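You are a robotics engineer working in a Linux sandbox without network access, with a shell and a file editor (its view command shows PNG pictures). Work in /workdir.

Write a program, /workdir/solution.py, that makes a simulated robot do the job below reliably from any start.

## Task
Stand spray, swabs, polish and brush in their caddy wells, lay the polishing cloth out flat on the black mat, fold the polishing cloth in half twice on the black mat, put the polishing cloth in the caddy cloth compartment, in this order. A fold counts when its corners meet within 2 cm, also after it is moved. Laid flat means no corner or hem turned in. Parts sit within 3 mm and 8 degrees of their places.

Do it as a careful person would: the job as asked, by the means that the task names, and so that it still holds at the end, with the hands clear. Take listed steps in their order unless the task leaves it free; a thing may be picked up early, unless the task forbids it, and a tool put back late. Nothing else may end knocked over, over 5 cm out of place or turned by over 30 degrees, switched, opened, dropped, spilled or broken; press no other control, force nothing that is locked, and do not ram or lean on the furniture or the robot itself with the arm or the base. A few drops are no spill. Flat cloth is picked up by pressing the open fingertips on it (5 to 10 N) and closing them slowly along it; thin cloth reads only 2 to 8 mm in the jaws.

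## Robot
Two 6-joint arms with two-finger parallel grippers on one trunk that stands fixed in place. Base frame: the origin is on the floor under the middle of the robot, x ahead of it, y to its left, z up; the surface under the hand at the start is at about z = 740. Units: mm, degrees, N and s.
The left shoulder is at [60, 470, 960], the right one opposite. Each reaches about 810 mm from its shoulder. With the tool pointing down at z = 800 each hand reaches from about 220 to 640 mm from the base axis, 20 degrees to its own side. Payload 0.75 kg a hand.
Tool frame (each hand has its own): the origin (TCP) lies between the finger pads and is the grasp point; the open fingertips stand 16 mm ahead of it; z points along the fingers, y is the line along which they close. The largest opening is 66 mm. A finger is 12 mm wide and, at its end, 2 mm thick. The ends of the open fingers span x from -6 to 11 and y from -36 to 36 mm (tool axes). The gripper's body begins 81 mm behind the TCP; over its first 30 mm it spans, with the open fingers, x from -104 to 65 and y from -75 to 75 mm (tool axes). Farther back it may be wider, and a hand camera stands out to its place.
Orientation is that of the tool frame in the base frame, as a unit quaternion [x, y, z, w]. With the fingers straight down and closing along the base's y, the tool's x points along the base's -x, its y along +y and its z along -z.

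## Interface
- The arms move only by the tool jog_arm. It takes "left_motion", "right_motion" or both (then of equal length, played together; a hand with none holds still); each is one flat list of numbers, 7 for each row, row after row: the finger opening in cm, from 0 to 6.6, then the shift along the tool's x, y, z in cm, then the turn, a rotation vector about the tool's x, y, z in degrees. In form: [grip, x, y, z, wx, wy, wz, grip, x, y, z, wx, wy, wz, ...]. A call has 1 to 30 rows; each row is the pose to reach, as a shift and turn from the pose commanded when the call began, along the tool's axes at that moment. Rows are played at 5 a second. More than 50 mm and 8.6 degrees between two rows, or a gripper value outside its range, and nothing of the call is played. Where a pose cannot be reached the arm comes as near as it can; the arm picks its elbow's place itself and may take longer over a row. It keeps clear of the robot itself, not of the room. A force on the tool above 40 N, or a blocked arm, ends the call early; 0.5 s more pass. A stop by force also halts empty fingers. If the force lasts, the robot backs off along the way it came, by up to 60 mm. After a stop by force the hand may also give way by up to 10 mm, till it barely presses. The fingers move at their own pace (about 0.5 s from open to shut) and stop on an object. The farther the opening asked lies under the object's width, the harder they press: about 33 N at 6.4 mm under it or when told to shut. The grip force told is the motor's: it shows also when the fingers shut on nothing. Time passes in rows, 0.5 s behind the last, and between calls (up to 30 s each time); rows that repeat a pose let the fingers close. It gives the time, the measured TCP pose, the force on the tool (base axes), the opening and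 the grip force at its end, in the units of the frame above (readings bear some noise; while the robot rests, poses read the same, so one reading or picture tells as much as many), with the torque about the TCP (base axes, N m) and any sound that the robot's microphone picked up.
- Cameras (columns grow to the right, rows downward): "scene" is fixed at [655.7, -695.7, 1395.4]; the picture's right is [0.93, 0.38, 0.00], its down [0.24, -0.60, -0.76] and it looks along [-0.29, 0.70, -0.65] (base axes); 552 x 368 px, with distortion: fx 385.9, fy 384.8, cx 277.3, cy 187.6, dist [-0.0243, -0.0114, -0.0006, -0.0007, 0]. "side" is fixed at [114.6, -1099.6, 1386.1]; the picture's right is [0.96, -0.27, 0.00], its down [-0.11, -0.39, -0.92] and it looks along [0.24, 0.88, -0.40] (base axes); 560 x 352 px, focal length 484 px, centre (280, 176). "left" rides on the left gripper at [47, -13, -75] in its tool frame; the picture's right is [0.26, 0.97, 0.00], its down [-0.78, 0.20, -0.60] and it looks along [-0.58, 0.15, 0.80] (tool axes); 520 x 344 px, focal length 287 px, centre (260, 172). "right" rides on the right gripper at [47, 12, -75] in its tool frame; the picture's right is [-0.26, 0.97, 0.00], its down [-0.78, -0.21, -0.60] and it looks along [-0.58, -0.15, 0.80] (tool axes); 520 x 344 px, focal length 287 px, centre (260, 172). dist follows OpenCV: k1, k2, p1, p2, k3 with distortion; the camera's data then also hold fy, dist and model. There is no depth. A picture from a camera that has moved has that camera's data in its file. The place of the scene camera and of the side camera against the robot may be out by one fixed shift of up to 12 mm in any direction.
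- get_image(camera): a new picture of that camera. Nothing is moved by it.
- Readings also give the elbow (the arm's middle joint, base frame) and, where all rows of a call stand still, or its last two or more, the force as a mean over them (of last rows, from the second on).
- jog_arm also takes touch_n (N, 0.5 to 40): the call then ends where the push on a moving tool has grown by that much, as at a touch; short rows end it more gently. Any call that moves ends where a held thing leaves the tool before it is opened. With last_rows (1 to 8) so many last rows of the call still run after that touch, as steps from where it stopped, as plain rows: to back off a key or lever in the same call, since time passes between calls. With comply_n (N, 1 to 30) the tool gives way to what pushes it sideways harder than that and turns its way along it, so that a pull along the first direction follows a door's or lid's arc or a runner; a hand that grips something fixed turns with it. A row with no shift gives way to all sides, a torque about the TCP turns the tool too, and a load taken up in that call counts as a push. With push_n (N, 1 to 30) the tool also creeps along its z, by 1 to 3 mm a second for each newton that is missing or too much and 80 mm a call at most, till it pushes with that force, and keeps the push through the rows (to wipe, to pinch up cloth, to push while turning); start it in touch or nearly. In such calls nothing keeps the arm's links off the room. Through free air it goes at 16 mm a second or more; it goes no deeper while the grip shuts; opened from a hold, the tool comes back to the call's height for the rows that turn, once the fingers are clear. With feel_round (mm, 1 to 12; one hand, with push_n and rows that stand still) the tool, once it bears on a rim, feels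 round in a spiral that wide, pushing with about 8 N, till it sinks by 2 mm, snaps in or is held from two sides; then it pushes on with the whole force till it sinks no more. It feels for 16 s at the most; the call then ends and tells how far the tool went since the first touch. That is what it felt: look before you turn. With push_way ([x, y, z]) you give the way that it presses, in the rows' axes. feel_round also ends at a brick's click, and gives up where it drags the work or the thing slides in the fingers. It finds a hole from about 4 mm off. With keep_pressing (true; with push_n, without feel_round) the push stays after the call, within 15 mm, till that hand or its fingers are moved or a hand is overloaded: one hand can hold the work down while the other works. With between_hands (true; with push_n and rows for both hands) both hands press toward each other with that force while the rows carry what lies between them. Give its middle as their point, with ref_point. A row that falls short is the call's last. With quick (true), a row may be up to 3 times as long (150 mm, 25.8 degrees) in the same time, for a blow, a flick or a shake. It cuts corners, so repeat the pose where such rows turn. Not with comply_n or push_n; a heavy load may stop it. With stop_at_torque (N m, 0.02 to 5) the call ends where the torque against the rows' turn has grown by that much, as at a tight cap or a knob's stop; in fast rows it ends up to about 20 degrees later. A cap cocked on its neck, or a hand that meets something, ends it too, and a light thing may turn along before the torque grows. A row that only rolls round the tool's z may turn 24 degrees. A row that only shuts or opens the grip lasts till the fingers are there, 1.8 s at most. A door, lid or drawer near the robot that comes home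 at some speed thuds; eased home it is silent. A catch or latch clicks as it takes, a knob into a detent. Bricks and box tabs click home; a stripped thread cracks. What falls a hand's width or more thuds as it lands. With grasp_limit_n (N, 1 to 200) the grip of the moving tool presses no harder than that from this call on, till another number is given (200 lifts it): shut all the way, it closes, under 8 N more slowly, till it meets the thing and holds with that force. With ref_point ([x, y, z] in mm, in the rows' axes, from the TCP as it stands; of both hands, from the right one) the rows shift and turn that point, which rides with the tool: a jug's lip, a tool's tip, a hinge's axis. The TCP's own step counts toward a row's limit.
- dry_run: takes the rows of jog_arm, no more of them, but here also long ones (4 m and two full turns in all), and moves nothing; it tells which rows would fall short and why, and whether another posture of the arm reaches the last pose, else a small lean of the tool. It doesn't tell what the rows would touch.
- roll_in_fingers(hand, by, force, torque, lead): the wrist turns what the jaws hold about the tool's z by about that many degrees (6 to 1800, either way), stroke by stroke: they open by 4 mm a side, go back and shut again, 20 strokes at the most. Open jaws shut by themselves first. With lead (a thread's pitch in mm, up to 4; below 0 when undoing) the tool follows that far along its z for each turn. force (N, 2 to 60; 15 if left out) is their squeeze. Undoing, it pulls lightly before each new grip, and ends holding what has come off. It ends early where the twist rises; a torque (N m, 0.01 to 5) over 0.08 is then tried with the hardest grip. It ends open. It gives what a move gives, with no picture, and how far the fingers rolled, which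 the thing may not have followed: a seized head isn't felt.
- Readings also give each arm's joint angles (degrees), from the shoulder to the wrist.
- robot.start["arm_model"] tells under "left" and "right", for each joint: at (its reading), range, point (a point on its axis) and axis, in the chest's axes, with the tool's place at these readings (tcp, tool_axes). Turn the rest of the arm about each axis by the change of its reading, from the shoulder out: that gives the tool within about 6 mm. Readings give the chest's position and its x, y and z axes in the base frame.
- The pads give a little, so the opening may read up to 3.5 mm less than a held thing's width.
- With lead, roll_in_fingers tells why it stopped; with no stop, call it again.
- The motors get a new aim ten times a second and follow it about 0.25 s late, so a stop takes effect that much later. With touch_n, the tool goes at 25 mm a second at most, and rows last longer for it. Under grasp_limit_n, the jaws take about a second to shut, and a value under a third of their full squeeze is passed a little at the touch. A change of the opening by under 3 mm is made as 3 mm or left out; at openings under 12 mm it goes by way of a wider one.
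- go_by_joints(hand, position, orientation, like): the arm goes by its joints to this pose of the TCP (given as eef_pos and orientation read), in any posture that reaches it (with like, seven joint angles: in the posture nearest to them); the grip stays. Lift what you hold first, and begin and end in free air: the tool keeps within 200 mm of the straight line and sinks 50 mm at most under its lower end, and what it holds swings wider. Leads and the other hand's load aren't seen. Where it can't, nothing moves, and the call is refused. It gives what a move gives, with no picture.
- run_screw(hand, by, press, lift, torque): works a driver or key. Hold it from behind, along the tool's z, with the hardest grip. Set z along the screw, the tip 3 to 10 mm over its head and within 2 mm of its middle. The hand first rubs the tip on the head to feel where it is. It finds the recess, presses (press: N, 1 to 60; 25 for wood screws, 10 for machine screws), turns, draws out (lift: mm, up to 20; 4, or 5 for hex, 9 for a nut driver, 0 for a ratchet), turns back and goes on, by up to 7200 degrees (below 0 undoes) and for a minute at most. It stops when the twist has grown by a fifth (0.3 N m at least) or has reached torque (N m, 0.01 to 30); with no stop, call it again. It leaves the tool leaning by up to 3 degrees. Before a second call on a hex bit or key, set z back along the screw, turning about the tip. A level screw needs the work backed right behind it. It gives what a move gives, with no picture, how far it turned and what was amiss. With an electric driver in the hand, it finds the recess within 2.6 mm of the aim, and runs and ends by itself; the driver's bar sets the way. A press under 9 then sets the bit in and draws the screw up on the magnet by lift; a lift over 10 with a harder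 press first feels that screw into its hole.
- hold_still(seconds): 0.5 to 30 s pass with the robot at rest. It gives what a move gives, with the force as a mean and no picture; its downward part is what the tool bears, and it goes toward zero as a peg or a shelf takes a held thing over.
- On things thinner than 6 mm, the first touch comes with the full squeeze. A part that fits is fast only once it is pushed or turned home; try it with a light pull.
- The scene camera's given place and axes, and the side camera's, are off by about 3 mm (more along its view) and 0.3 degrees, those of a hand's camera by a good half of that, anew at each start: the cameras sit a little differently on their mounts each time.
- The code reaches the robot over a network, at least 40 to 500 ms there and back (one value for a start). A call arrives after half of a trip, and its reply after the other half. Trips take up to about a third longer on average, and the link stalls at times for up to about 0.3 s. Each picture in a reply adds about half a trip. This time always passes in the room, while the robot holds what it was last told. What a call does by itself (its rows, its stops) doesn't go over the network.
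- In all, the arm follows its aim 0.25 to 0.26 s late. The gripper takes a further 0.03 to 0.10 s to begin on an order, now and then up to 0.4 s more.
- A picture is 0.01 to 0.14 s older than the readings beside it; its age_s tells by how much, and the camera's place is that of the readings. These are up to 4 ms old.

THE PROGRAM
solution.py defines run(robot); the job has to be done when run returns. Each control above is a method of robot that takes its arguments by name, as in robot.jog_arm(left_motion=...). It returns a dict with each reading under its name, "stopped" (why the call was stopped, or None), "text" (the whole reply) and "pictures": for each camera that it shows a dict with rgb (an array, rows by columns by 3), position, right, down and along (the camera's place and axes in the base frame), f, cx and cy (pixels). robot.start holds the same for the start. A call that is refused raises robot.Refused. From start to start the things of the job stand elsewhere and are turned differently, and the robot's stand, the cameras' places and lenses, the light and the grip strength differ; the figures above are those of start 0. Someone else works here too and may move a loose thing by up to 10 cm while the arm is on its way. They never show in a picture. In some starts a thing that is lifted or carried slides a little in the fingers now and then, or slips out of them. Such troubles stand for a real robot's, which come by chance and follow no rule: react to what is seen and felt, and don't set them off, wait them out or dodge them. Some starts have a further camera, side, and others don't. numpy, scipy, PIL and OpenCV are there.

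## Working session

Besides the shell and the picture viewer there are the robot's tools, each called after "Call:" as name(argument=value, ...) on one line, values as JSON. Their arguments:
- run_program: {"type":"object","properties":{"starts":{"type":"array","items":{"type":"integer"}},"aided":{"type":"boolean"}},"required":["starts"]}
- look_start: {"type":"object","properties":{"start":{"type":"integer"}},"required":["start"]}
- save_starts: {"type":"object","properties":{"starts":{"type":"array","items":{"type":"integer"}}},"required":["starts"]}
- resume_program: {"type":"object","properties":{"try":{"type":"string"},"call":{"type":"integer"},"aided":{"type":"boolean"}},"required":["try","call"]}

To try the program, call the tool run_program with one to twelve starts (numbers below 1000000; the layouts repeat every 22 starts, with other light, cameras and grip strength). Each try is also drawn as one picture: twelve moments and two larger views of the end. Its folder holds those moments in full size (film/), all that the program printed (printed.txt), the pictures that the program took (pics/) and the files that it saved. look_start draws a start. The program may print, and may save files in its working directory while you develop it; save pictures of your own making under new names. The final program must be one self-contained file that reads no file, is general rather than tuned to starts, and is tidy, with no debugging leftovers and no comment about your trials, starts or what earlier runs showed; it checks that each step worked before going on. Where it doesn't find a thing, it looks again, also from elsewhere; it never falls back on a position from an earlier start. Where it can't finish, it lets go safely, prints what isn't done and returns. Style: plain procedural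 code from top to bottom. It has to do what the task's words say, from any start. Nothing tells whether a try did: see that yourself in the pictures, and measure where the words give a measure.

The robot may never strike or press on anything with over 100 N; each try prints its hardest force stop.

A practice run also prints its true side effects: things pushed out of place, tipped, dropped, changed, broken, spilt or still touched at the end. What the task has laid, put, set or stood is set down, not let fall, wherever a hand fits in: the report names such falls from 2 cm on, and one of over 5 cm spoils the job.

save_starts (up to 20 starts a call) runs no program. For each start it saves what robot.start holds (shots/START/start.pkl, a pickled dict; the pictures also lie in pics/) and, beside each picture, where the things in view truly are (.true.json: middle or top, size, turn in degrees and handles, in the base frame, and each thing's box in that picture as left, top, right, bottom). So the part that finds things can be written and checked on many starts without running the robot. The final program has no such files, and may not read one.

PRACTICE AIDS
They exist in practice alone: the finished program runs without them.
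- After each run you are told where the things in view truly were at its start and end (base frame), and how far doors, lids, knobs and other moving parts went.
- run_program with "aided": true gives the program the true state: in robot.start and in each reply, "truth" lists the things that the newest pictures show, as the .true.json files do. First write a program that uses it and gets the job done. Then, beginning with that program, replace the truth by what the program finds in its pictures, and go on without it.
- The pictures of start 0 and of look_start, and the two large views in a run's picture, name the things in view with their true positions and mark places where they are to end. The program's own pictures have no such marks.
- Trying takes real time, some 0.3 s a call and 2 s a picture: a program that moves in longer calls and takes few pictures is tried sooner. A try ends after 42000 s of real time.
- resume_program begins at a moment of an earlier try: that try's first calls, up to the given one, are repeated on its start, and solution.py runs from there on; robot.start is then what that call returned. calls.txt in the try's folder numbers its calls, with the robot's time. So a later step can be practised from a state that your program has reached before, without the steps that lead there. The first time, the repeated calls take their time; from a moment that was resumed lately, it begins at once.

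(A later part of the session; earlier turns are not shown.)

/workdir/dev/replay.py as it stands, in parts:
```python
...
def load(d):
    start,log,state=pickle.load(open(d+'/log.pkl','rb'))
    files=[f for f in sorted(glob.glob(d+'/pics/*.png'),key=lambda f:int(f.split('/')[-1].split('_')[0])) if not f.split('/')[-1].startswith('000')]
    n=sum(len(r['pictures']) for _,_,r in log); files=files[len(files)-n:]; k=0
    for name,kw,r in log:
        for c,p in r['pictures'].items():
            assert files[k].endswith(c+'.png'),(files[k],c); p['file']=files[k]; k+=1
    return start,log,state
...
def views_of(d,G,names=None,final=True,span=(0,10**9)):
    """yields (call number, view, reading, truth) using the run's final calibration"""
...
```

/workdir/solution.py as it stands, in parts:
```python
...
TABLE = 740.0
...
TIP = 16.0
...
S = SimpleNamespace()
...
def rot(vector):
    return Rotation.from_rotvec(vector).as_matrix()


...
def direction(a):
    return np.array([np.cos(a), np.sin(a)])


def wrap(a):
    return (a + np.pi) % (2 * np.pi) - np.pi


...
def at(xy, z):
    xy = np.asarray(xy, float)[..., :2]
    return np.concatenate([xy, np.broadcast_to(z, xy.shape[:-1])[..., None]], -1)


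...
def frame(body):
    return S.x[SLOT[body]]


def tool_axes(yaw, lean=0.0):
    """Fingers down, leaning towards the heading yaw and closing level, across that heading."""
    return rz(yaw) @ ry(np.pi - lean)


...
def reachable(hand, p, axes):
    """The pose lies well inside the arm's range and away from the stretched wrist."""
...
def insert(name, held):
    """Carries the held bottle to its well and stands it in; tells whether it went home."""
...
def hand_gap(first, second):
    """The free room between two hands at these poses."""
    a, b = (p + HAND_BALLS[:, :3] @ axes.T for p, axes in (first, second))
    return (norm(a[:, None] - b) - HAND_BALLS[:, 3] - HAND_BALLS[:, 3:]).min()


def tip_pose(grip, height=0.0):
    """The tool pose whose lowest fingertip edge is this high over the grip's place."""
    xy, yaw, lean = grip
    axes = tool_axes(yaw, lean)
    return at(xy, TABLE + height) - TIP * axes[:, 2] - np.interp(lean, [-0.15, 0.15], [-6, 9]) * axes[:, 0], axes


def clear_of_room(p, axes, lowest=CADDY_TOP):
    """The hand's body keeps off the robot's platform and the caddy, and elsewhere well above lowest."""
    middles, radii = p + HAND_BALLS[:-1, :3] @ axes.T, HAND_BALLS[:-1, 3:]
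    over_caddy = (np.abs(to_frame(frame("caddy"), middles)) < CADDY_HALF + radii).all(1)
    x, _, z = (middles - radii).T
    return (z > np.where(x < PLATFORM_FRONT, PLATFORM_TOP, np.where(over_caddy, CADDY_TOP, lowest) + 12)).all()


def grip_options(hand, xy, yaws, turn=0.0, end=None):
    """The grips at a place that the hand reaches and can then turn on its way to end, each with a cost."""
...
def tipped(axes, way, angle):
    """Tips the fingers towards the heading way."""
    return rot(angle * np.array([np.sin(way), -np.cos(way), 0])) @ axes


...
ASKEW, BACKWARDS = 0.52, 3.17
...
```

View /workdir/view/a.png

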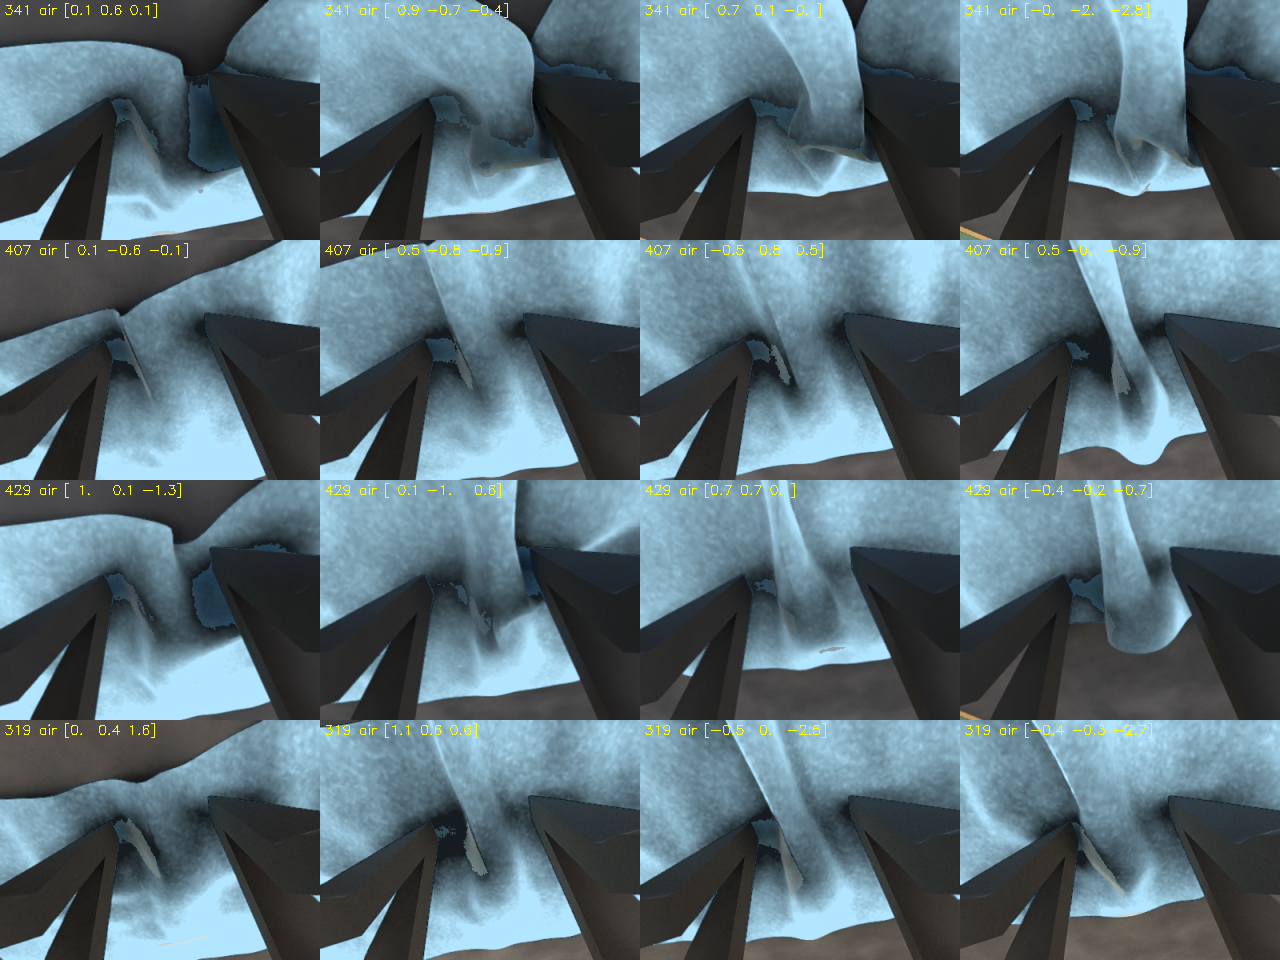

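View /workdir/view/b.png

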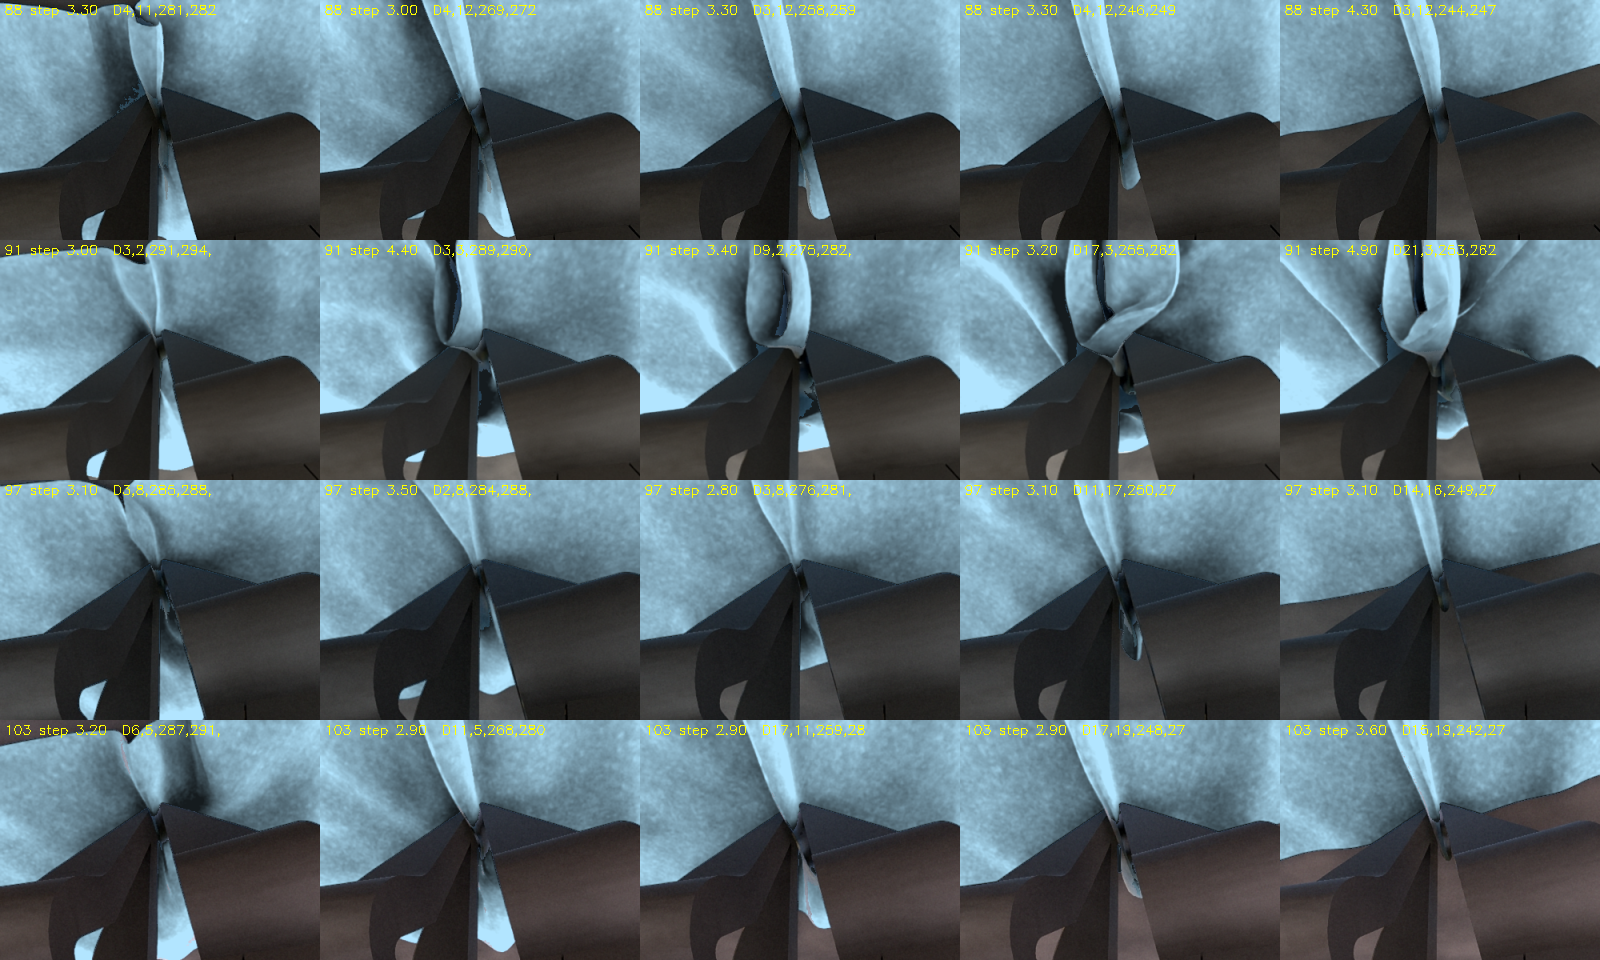

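```bash
cd /workdir; cat dev/replay.py; cat > /tmp/t.py <<'EOF'
import sys,pickle; sys.path.insert(0,'/workdir')
import numpy as np, solution as M
from solution import *
for d in ('038_start88','038_start90','038_start91'):
    st,extra=pickle.load(open(f'/workdir/runs/{d}/cp_5.pkl','rb')); vars(S).update(st)
    way=frame('mat')[2]-ASKEW
    spine=np.mean(S.held,0); print(d,spine,np.degrees(way))
    for H in (25,45):
      for ly in (way,way+np.pi):
        L=[]
        for a in np.radians(np.arange(0,61,6)):
            for r in np.radians(np.arange(-48,49,8)):
                axes=rot(r*at(direction(way),0))@tipped(tool_axes(ly),way,a)
                p=at(spine+5*direction(way),TABLE+H)-TIP*axes[:,2]
                if reachable('left',p,axes) and clear_of_room(p,axes,TABLE): L.append((a,r,(p,axes)))
        out=[]
        for dist in (20,35,50,65,80,95,110,135):
            R=grip_options('right',spine+dist*direction(way),[way,way+np.pi])
            best=max(((hand_gap(l[2],tip_pose(g,6)),np.degrees([l[0],l[1],wrap(g[1]-way),g[2]]).round().astype(int).tolist()) for l in L for _,g in R),default=None)
            out.append(f'{dist}:{best[0]:.0f}{best[1]}'.replace(' ','') if best else '-')
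        print(' H',H,'ly',round(np.degrees(ly)),' '.join(out))
EOF
python /tmp/t.py
```

```text
"""exec-able helpers: load a run's log and replay a program against it"""
import pickle,glob,cv2,numpy as np,sys
class EndOfLog(BaseException): pass
def load(d):
    start,log,state=pickle.load(open(d+'/log.pkl','rb'))
    files=[f for f in sorted(glob.glob(d+'/pics/*.png'),key=lambda f:int(f.split('/')[-1].split('_')[0])) if not f.split('/')[-1].startswith('000')]
    n=sum(len(r['pictures']) for _,_,r in log); files=files[len(files)-n:]; k=0
    for name,kw,r in log:
        for c,p in r['pictures'].items():
            assert files[k].endswith(c+'.png'),(files[k],c); p['file']=files[k]; k+=1
    return start,log,state
def rgb(p):
    if 'rgb' not in p: p=dict(p,rgb=cv2.imread(p['file'])[...,::-1].copy())
    return p
class Replay:
    class Refused(Exception): pass
    def __init__(s,d,stop=None): s.start,s.log,s.state=load(d); s.i=0; s.stop=stop or len(s.log)
    def __getattr__(s,name):
        def call(**kw):
            if s.i>=s.stop: raise EndOfLog
            n,k,r=s.log[s.i]
            if n!=name or k.get('camera')!=kw.get('camera'): print('diverged at',s.i,n,name); raise EndOfLog
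            s.i+=1; return dict(r,pictures={c:rgb(p) for c,p in r['pictures'].items()})
        return call
def views_of(d,G,names=None,final=True,span=(0,10**9)):
    """yields (call number, view, reading, truth) using the run's final calibration"""
    start,log,state=load(d); S=G['S']; G['begin'](G['SimpleNamespace'](start=start))
    S.caddy_known=True
    for k in ('x','covariance','calibrated','balance'):
        if k in state: setattr(S,k,state[k])
    for i,(n,kw,r) in enumerate(log):
        if 'left_eef_pos' in r: S.reading=r
        for c,p in r['pictures'].items():
            if (names is None or c in names) and span[0]<=i+1<=span[1]: yield i+1,G['make_view'](c,rgb(p)),S.reading,{t['name']:t for t in r.get('truth',[])}
038_start88 [346.4 -43.2] -32.515293640955726
 H 25 ly -33 20:20[42,0,0,-28] 35:30[42,0,0,-28] 50:42[42,0,0,-28] 65:54[42,0,0,-28] 80:67[42,0,0,-28] 95:81[42,0,0,-28] 110:94[42,0,0,-28] 135:118[42,0,0,-28]
 H 25 ly 147 20:13[42,0,0,-28] 35:27[42,0,0,-28] 50:42[42,0,0,-28] 65:57[42,0,0,-28] 80:72[42,0,0,-28] 95:87[42,0,0,-28] 110:102[42,0,0,-28] 135:127[42,0,0,-28]
 H 45 ly -33 20:18[42,-8,0,-28] 35:31[42,-8,0,-28] 50:45[42,-8,0,-28] 65:59[42,-8,0,-28] 80:74[42,-8,0,-28] 95:88[42,-8,0,-28] 110:103[42,-8,0,-28] 135:126[42,-8,0,-28]
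 H 45 ly 147 20:18[42,-8,0,-28] 35:31[42,-8,0,-28] 50:45[42,-8,0,-28] 65:59[42,-8,0,-28] 80:74[42,-8,0,-28] 95:88[42,-8,0,-28] 110:103[42,-8,0,-28] 135:127[42,-8,0,-28]
038_start90 [354.5 -86.3] -35.81160717337438
 H 25 ly -36 20:22[42,8,0,-28] 35:32[42,8,0,-28] 50:43[42,8,0,-28] 65:55[42,8,0,-28] 80:68[42,8,0,-28] 95:82[42,8,0,-28] 110:95[42,8,0,-28] 135:119[42,8,0,-28]
 H 25 ly 144 20:16[24,-40,-180,36] 35:29[24,-40,0,-28] 50:43[42,8,0,-28] 65:58[42,8,0,-28] 80:73[42,8,0,-28] 95:88[42,8,0,-28] 110:103[42,8,0,-28] 135:127[42,8,0,-28]
 H 45 ly -36 20:20[42,-16,0,-28] 35:33[42,-16,0,-28] 50:46[42,-16,0,-28] 65:60[42,-16,0,-28] 80:74[42,-16,0,-28] 95:89[42,-16,0,-28] 110:103[42,-16,0,-28] 135:128[42,-16,0,-28]
 H 45 ly 144 20:20[42,-16,0,-28] 35:33[42,-16,0,-28] 50:46[42,-16,0,-28] 65:60[42,-16,0,-28] 80:74[42,-16,0,-28] 95:89[42,-16,0,-28] 110:103[42,-16,0,-28] 135:128[42,-16,0,-28]
038_start91 [358.7 -24.1] -25.403932017724195
 H 25 ly -25 20:22[42,8,0,-28] 35:32[42,8,0,-28] 50:43[42,8,0,-28] 65:55[42,8,0,-28] 80:61[42,8,0,-24] 95:68[42,8,0,-20] 110:75[42,8,0,-16] 135:86[42,8,0,-8]
 H 25 ly 155 20:19[30,32,-180,36] 35:31[30,32,0,-28] 50:43[42,8,0,-28] 65:58[42,8,0,-28] 80:65[42,8,0,-24] 95:72[42,8,0,-20] 110:79[42,8,0,-16] 135:90[42,8,0,-8]
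 H 45 ly -25 20:18[42,8,0,-28] 35:31[42,8,0,-28] 50:45[42,8,0,-28] 65:59[42,8,0,-28] 80:66[42,8,0,-24] 95:73[42,8,0,-20] 110:79[42,8,0,-16] 135:88[42,8,0,-8]
 H 45 ly 155 20:18[42,8,0,-28] 35:31[42,8,0,-28] 50:45[42,8,0,-28] 65:59[42,8,0,-28] 80:66[42,8,0,-24] 95:73[42,8,0,-20] 110:79[42,8,0,-16] 135:88[42,8,0,-8]
```

```bash
cd /workdir; ls runs | sed 's/_.*//' | uniq -c | tr '\n' ' '; grep -n "def fold_second" -B60 dev/bak_d_cloth_036.py 2>/dev/null | head -5; ls dev | tr '\n' ' '
```

```text
--
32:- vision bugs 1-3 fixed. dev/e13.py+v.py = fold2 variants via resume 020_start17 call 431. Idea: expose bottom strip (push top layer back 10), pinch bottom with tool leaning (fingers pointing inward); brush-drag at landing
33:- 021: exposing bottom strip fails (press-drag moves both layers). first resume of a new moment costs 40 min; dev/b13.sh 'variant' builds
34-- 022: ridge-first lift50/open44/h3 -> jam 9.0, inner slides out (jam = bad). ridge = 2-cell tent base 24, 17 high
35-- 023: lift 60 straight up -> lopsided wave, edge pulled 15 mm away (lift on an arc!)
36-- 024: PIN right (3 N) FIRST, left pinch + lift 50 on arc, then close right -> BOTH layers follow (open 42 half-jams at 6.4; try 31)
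      1 003       1 004       4 005       1 006       2 007       4 008       8 009      10 010       8 011       8 012      12 013       1 014      12 015       1 016       1 017       1 018      12 019      12 020       1 021       1 022       1 023       1 024       1 025       1 026      12 027       1 028      12 029      12 030      12 031      12 032      12 033      12 034      12 035      12 036      12 037      12 038 212-        S.reading = S.robot.hold_still(seconds=2)
213-        dbg("ironed", right, mism())
214-        rise({hand: (p + distance * ways[hand], axes) for hand, (p, axes) in goals.items()}, 28, 20)
215-    return bool(grips)
216-
b.sh b13.sh bak_a1.py bak_a_core_034.py bak_b1.py bak_b2.py bak_b_bottles_034.py bak_c_hands_019.py bak_c_hands_020.py bak_c_hands_027.py bak_c_hands_029.py bak_c_hands_030.py bak_c_hands_031.py bak_c_hands_032.py bak_c_hands_033.py bak_c_hands_034.py bak_c_hands_035.py bak_c_hands_036.py bak_c_hands_037.py bak_c_see_034.py bak_d_cloth_019.py bak_d_cloth_020.py bak_d_cloth_027.py bak_d_cloth_029.py bak_d_cloth_030.py bak_d_cloth_031.py bak_d_cloth_032.py bak_d_cloth_033.py bak_d_cloth_034.py bak_d_cloth_035.py bak_d_cloth_036.py bak_h1.py bak_s1.py build.sh cal.pkl cal1.py cal2.pkl cal2.py common.py cx.py e1.py e10.py e11.py e12.py e13.py e14.py e15.py e2.py e3.py e4.py e5.py e6.py e7.py e8.py e9.py e9t.py enh.py exp_base.py f2.py g2.py insets.py keys.py kin.py lastpics.py lays.py m.sh mock.py mont.py near.py orth2.py ortho.py pp.py replay.py show.sh sum.py sum11.py sum8.py t_after.py t_bot.py t_col.py t_col2.py t_corner.py t_drift.py t_held.py t_init.py t_jump.py t_mock.py t_mock7.py t_mock8.py t_moved.py t_oor.py t_pinch.py t_policy.py t_prof.py t_reach.py t_roll.py t_search.py t_see.py t_sm.py t_states.py t_tex.py t_wb.py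 tail.py v.py vis0.py 
```

```bash
cd /workdir
cp src/c_hands.py dev/bak_c_hands_038.py; cp src/d_cloth.py dev/bak_d_cloth_038.py; cat dev/orth2.py; grep -E "corners|SEE|hold|shifts" runs/038_start93/dbg.txt | head -5 | cut -c1-420; python - <<'EOF'
import sys; sys.path.insert(0,'/workdir/dev'); from replay import *
_,log,_=load('/workdir/runs/038_start109')
fs=[p['file'] for _,_,r in log[205:225] for p in r['pictures'].values() if not p['file'].endswith('scene.png')][-4:]
ims=[cv2.imread(f) for f in fs]; cv2.imwrite('/workdir/view/a.png',np.vstack([np.hstack(ims[:2]),np.hstack(ims[2:])]))
EOF
```

```text
"""orth2.py out cols half scale run:call ... : enhanced top-down picture from the 4 hand pictures before that call"""
import sys,glob,re,cv2,numpy as np
sys.path.insert(0,'/workdir/dev'); from replay import *
G={'dbg':lambda *a:0}; exec(open('/workdir/src/a_core.py').read()+open('/workdir/src/c_see.py').read(),G)
out,cols,half,scale=sys.argv[1:5]; half=float(half); scale=float(scale); tiles=[]; cache={}
for a in sys.argv[5:]:
    name,calls=a.split(':'); d='/workdir/runs/'+name.replace('_','_start',1)
    for call in map(int,calls.split(',')):
        vs=list(views_of(d,G,('left','right'),span=(call-16,call)))[-4:]
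        t=next((v[3]['polishing cloth'] for v in vs if 'polishing cloth' in v[3]),None)
        c=np.array(t['centre'][:2]) if t else G['frame']('mat')[:2]
        grid=G['table_grid'](c,(half,half),1/scale)[::-1,::-1]; acc=0; ws=0
        for _,v,_,_ in vs:
            px=G['project'](v,G['at'](grid,742)); w=G['sample'](cv2.distanceTransform(np.pad(v.free,1).astype(np.uint8),cv2.DIST_L2,3)[1:-1,1:-1],px).clip(0,40)**2
            im=np.stack([G['sample'](v.rgb[...,k],px) for k in (2,1,0)],-1); m_=(G['sample'](G['cloth_colour'](v),px)>0.5)&(w>0)
            if m_.sum()>100:
                L=im.mean(2); bg=cv2.GaussianBlur(L*m_,(0,0),25*scale)/(cv2.GaussianBlur(m_*1.0,(0,0),25*scale)+1e-6); e=np.clip(170+(L/(bg+1)-1)*500,40,255); im=np.where(m_[...,None],np.stack([e,e*0.9,e*0.7],-1),im*0.6)
            acc=acc+im*w[...,None]; ws=ws+w
        im=np.ascontiguousarray((acc/(ws[...,None]+1e-6)).astype(np.uint8))
        for i,p in enumerate(t['own_corners'] if t else []):
            q=(int((c[1]+half-p[1])*scale),int((c[0]+half-p[0])*scale)); cv2.circle(im,q,2,(0,0,255),-1); cv2.putText(im,f'{i}:{p[2]-740:.0f}',q,0,0.4,(0,0,255),1)
        cv2.putText(im,f"{name} {call} {t and t['lies_open']}",(4,14),0,0.5,(0,255,255),1); tiles.append(im)
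cols=int(cols); tiles+=[tiles[0]*0]*(-len(tiles)%cols)
cv2.imwrite(out,np.vstack([np.hstack(tiles[i:i+cols]) for i in range(0,len(tiles),cols)]))
[137 t167] SEE - s0.33 197x276 S142,275,207,126 d62,1,59,275 h45 o0.36 D184,181,92,248,271,147 top43 | 33.61 [  46.7 -138. ] ([[407, -35, 741], [458, -112, 741], [595, -231, 741], [347, -209, 741]], 0.36, 783.0)
[137 t167] corners [(array([416.3, -14.5]), np.float64(0.35), 'c0:22'), (array([ 600. , -234.4]), np.float64(0.19), 'c2:6'), (array([ 360.2, -214. ]), np.float64(0.06), 'c3:14')]
[140 t171] shifts {'left': array([1.9, 3.4]), 'right': array([4.9, 0.4])}
[174 t232] hold 1 0.02 271 ['c2:6', 'c0:22']
[187 t250] SEE turn s0.42 220x304 S141,298,244,150 d16,2,2,53 h50 o0.43 D235,240,232,275,303,35 top33 | 8.27 [20.   6.3] ([[495, 126, 744], [338, -46, 741], [542, -174, 741], [312, -22, 743]], 0.43, 773.0)
```

View /workdir/view/a.png

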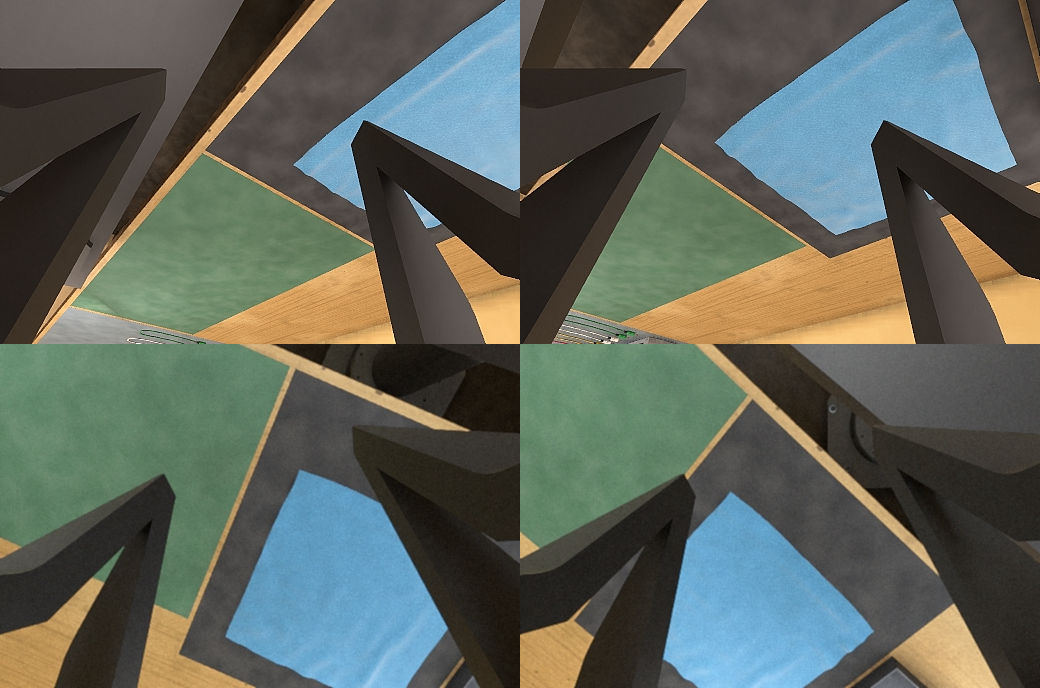

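```bash
cd /workdir; cat > /tmp/t.py <<'EOF'
import sys,cv2,numpy as np
sys.path.insert(0,'/workdir/dev'); from replay import *
G={'dbg':lambda *a:0}; exec(open('/workdir/src/a_core.py').read()+open('/workdir/src/c_see.py').read(),G)
vs=[v[1] for v in views_of('/workdir/runs/038_start109',G,('left','right'),span=(209,225))][-4:]
print(G['S'].balance)
v=vs[0]; c=G['cloth_colour'](v)
for y in range(72,92,2): print(v.raw[y,430],v.rgb[y,430].round(),round(float((v.rgb[y,430,2]-v.rgb[y,430,0])/v.light[y,430]),2),c[y,430].round(2))
ims=[np.dstack([G['cloth_colour'](v)*255]*3).astype(np.uint8) for v in vs[:2]]
vs=[v[1] for v in views_of('/workdir/runs/038_start93',G,('left','right'),span=(121,137))][-4:]
cl=G['map_cloth'](vs)
for v in vs:
    im=v.raw[...,::-1].copy()
    for p in G['project'](v,G['at'](cl.edge[::4],742)): cv2.circle(im,(int(p[0]),int(p[1])),0,(0,0,255),-1)
    ims.append(im)
cv2.imwrite('/workdir/view/a.png',np.vstack([np.hstack(ims[i:i+2]) for i in (0,2,4)]))
EOF
python /tmp/t.py
```

```text
{'left': array([0.93756622, 1.01512079, 1.05428669]), 'right': array([0.99120793, 1.00295612, 1.00611607]), 'scene': array([0.97143019, 1.00553097, 1.02449537])}
[107 166 202] [100. 169. 213.] 0.66 1.0
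[109 167 202] [102. 170. 213.] 0.65 1.0
[108 166 201] [101. 169. 212.] 0.65 1.0
[111 168 203] [104. 171. 214.] 0.64 1.0
[115 169 202] [108. 172. 213.] 0.6 1.0
[135 181 210] [127. 184. 221.] 0.51 1.0
[151 189 214] [142. 192. 226.] 0.43 1.0
[148 183 207] [139. 186. 218.] 0.42 0.99
[140 182 208] [131. 185. 219.] 0.47 1.0
[135 183 214] [127. 186. 226.] 0.52 1.0
```

View /workdir/view/a.png

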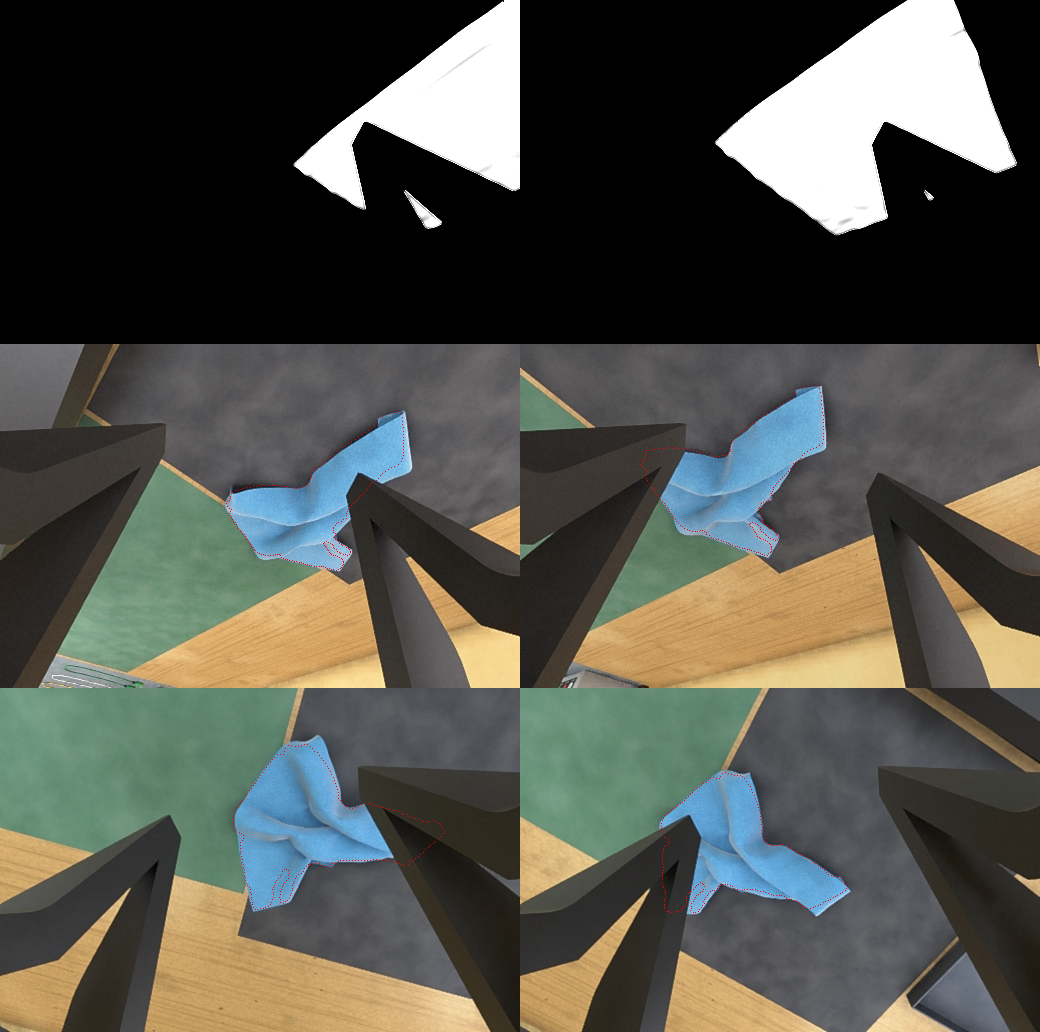

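```bash
cd /workdir; cat > /tmp/t.py <<'EOF'
import sys,cv2,numpy as np
sys.path.insert(0,'/workdir/dev'); from replay import *
G={'dbg':lambda *a:0}; exec(open('/workdir/src/a_core.py').read()+open('/workdir/src/c_see.py').read(),G)
vs=[v[1] for v in views_of('/workdir/runs/038_start109',G,('left','right'),span=(209,225))][-4:]
grid=G['table_grid'](G['frame']('mat')[:2],(200,200),1.5)
L=G['cloth_layers'](vs,grid,742); L=np.r_[L,np.fmin.reduce(L)[None]]
top=np.hstack([np.where(np.isnan(l)[...,None],[0,0,120],np.nan_to_num(l)[...,None]*[255,255,255])[::-1,::-1] for l in L]).astype(np.uint8)
vs=[v[1] for v in views_of('/workdir/runs/038_start93',G,('left','right'),span=(121,137))][-4:]
t=[]
for v,p in ((vs[0],(347,-209)),(vs[2],(347,-209)),(vs[0],(585,-215)),(vs[2],(585,-215))):
    q=G['project'](v,G['at'](p,742)).astype(int); s=np.s_[q[1]-30:q[1]+30,q[0]-30:q[0]+30]
    t.append(np.vstack([cv2.resize(a,(333,333),interpolation=cv2.INTER_NEAREST) for a in (v.raw[s][...,::-1],np.dstack([G['cloth_colour'](v)[s]*255]*3).astype(np.uint8))]))
    bad=(G['cloth_colour'](v)[s]<0.5)&(v.light[s]>130)&(v.warm[s]<0.1); print(bad.sum(),np.percentile(v.rgb[s][bad],[10,50,90],axis=0).round().tolist(),np.percentile(-v.warm[s][bad],[10,50,90]).round(2))
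b=np.hstack(t); cv2.imwrite('/workdir/view/a.png',np.vstack([top[:,:1332],b]))
EOF
python /tmp/t.py
```

```text
192 [[106.0, 142.0, 113.0], [109.0, 145.0, 115.0], [158.0, 191.0, 206.0]] [0.03 0.05 0.25]
72 [[107.0, 141.0, 115.0], [132.0, 150.0, 158.0], [151.0, 176.0, 189.0]] [0.06 0.18 0.25]
251 [[113.0, 143.0, 116.0], [161.0, 192.0, 208.0], [172.0, 203.0, 218.0]] [0.01 0.23 0.26]
57 [[109.0, 139.0, 111.0], [111.0, 141.0, 140.0], [158.0, 178.0, 194.0]] [0.01 0.05 0.26]
```

View /workdir/view/a.png

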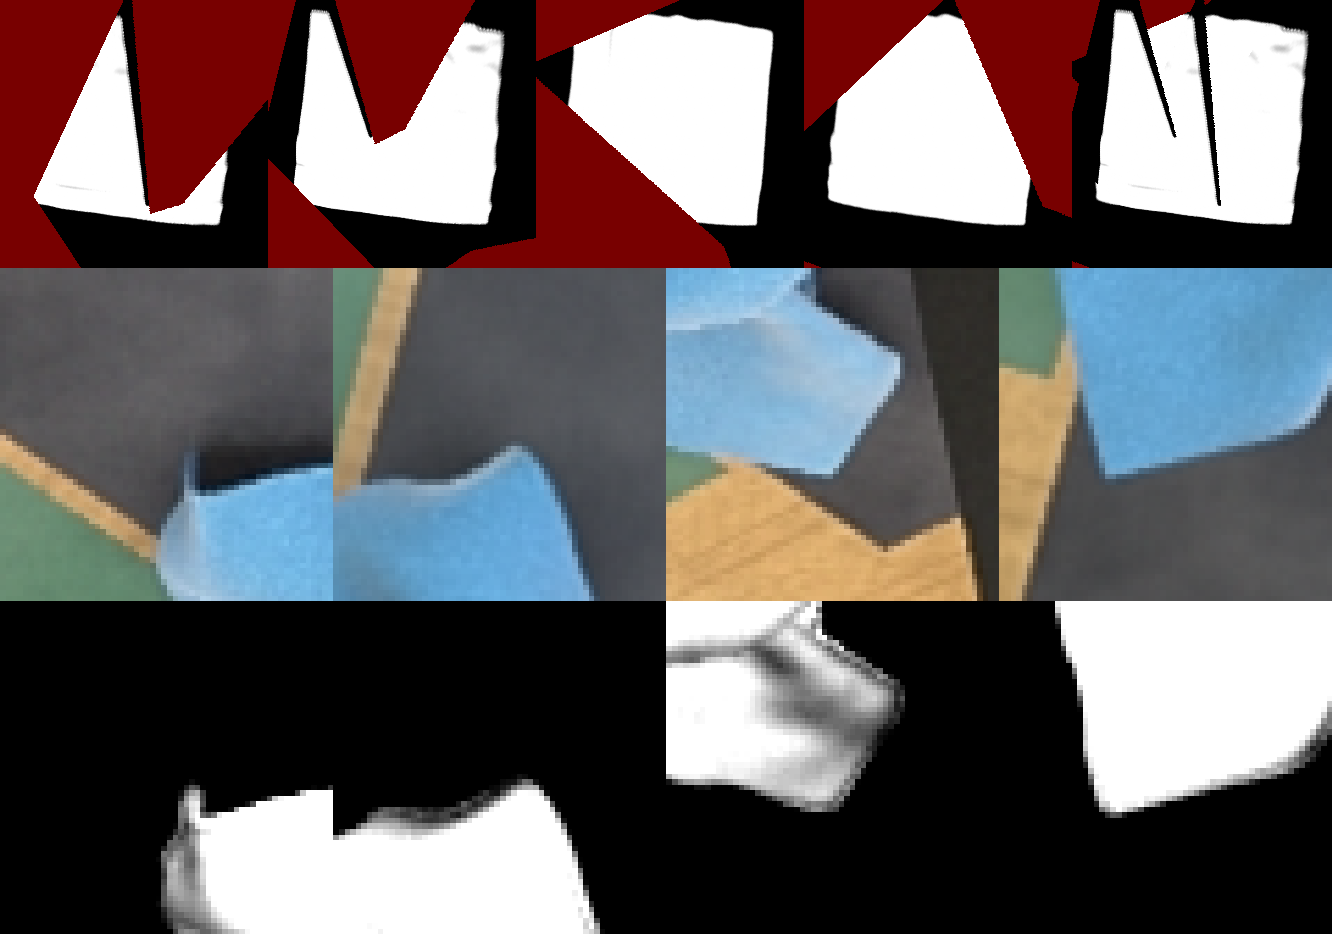

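```bash
cd /workdir; cat > /tmp/t.py <<'EOF'
import sys,cv2,numpy as np,glob,pickle
from scipy.spatial.transform import Rotation as R
np.set_printoptions(precision=1,suppress=True,linewidth=200)
rows={'left':[],'right':[]}
for f in sorted(glob.glob('/workdir/runs/03[5-8]*/log.pkl'))+sorted(glob.glob('/workdir/shots/*/start.pkl')):
    s=pickle.load(open(f,'rb')); s=s[0] if isinstance(s,tuple) else s
    for h in rows:
        p=s['pictures'][h]; A=R.from_quat(s[h+'_orientation']).as_matrix()
        r=np.r_[p['f'],p['cx'],p['cy'],p['rgb'].shape[:2],A.T@(np.array(p['position'])-s[h+'_eef_pos']),100*A.T@p['along'],100*A.T@p['right'],'dist' in p]
        rows[h].append(r)
        if 'start109' in f or 'shots/0/' in f: print(f[9:26],h,r)
for h in rows: print(h,'\n',np.percentile(rows[h],[0,10,50,90,100],axis=0))
EOF
python /tmp/t.py
```

```text
runs/038_start109 left [287.2 260.  172.  344.  520.   47.7 -13.2 -75.6 -57.7  15.2  80.3  25.6  96.7   0.    0. ]
runs/038_start109 right [287.2 260.  172.  344.  520.   48.5  13.1 -75.5 -57.8 -15.3  80.2 -25.5  96.7   0.    0. ]
shots/0/start.pkl left [287.2 260.  172.  344.  520.   46.6 -13.2 -75.9 -57.8  15.4  80.1  25.7  96.6  -0.    0. ]
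shots/0/start.pkl right [287.2 260.  172.  344.  520.   48.   13.5 -75.5 -57.7 -15.1  80.2 -25.5  96.7  -0.1   0. ]
left 
 [[287.2 260.  172.  344.  520.   46.5 -13.4 -76.5 -58.   15.1  80.   25.5  96.6  -0.3   0. ]
 [287.2 260.  172.  344.  520.   46.6 -13.3 -76.3 -57.8  15.2  80.1  25.5  96.6  -0.2   0. ]
 [287.2 260.  172.  344.  520.   46.8 -13.  -76.1 -57.7  15.3  80.2  25.6  96.7  -0.    0. ]
 [287.2 260.  172.  344.  520.   47.1 -12.8 -75.9 -57.6  15.5  80.3  25.7  96.7   0.1   0. ]
 [287.2 260.  172.  344.  520.   47.7 -12.4 -75.6 -57.5  15.6  80.4  25.8  96.7   0.3   0. ]]
right 
 [[287.2 260.  172.  344.  520.   47.9  12.9 -76.1 -57.9 -15.5  80.1 -25.9  96.6  -0.3   0. ]
 [287.2 260.  172.  344.  520.   48.   13.  -75.8 -57.8 -15.4  80.2 -25.8  96.6  -0.2   0. ]
 [287.2 260.  172.  344.  520.   48.2  13.3 -75.6 -57.7 -15.2  80.2 -25.6  96.7  -0.1   0. ]
 [287.2 260.  172.  344.  520.   48.5  13.5 -75.4 -57.6 -15.1  80.3 -25.5  96.7   0.1   0. ]
 [287.2 260.  172.  344.  520.   49.7  13.7 -74.8 -57.5 -14.9  80.4 -25.4  96.7   0.3   0. ]]
```

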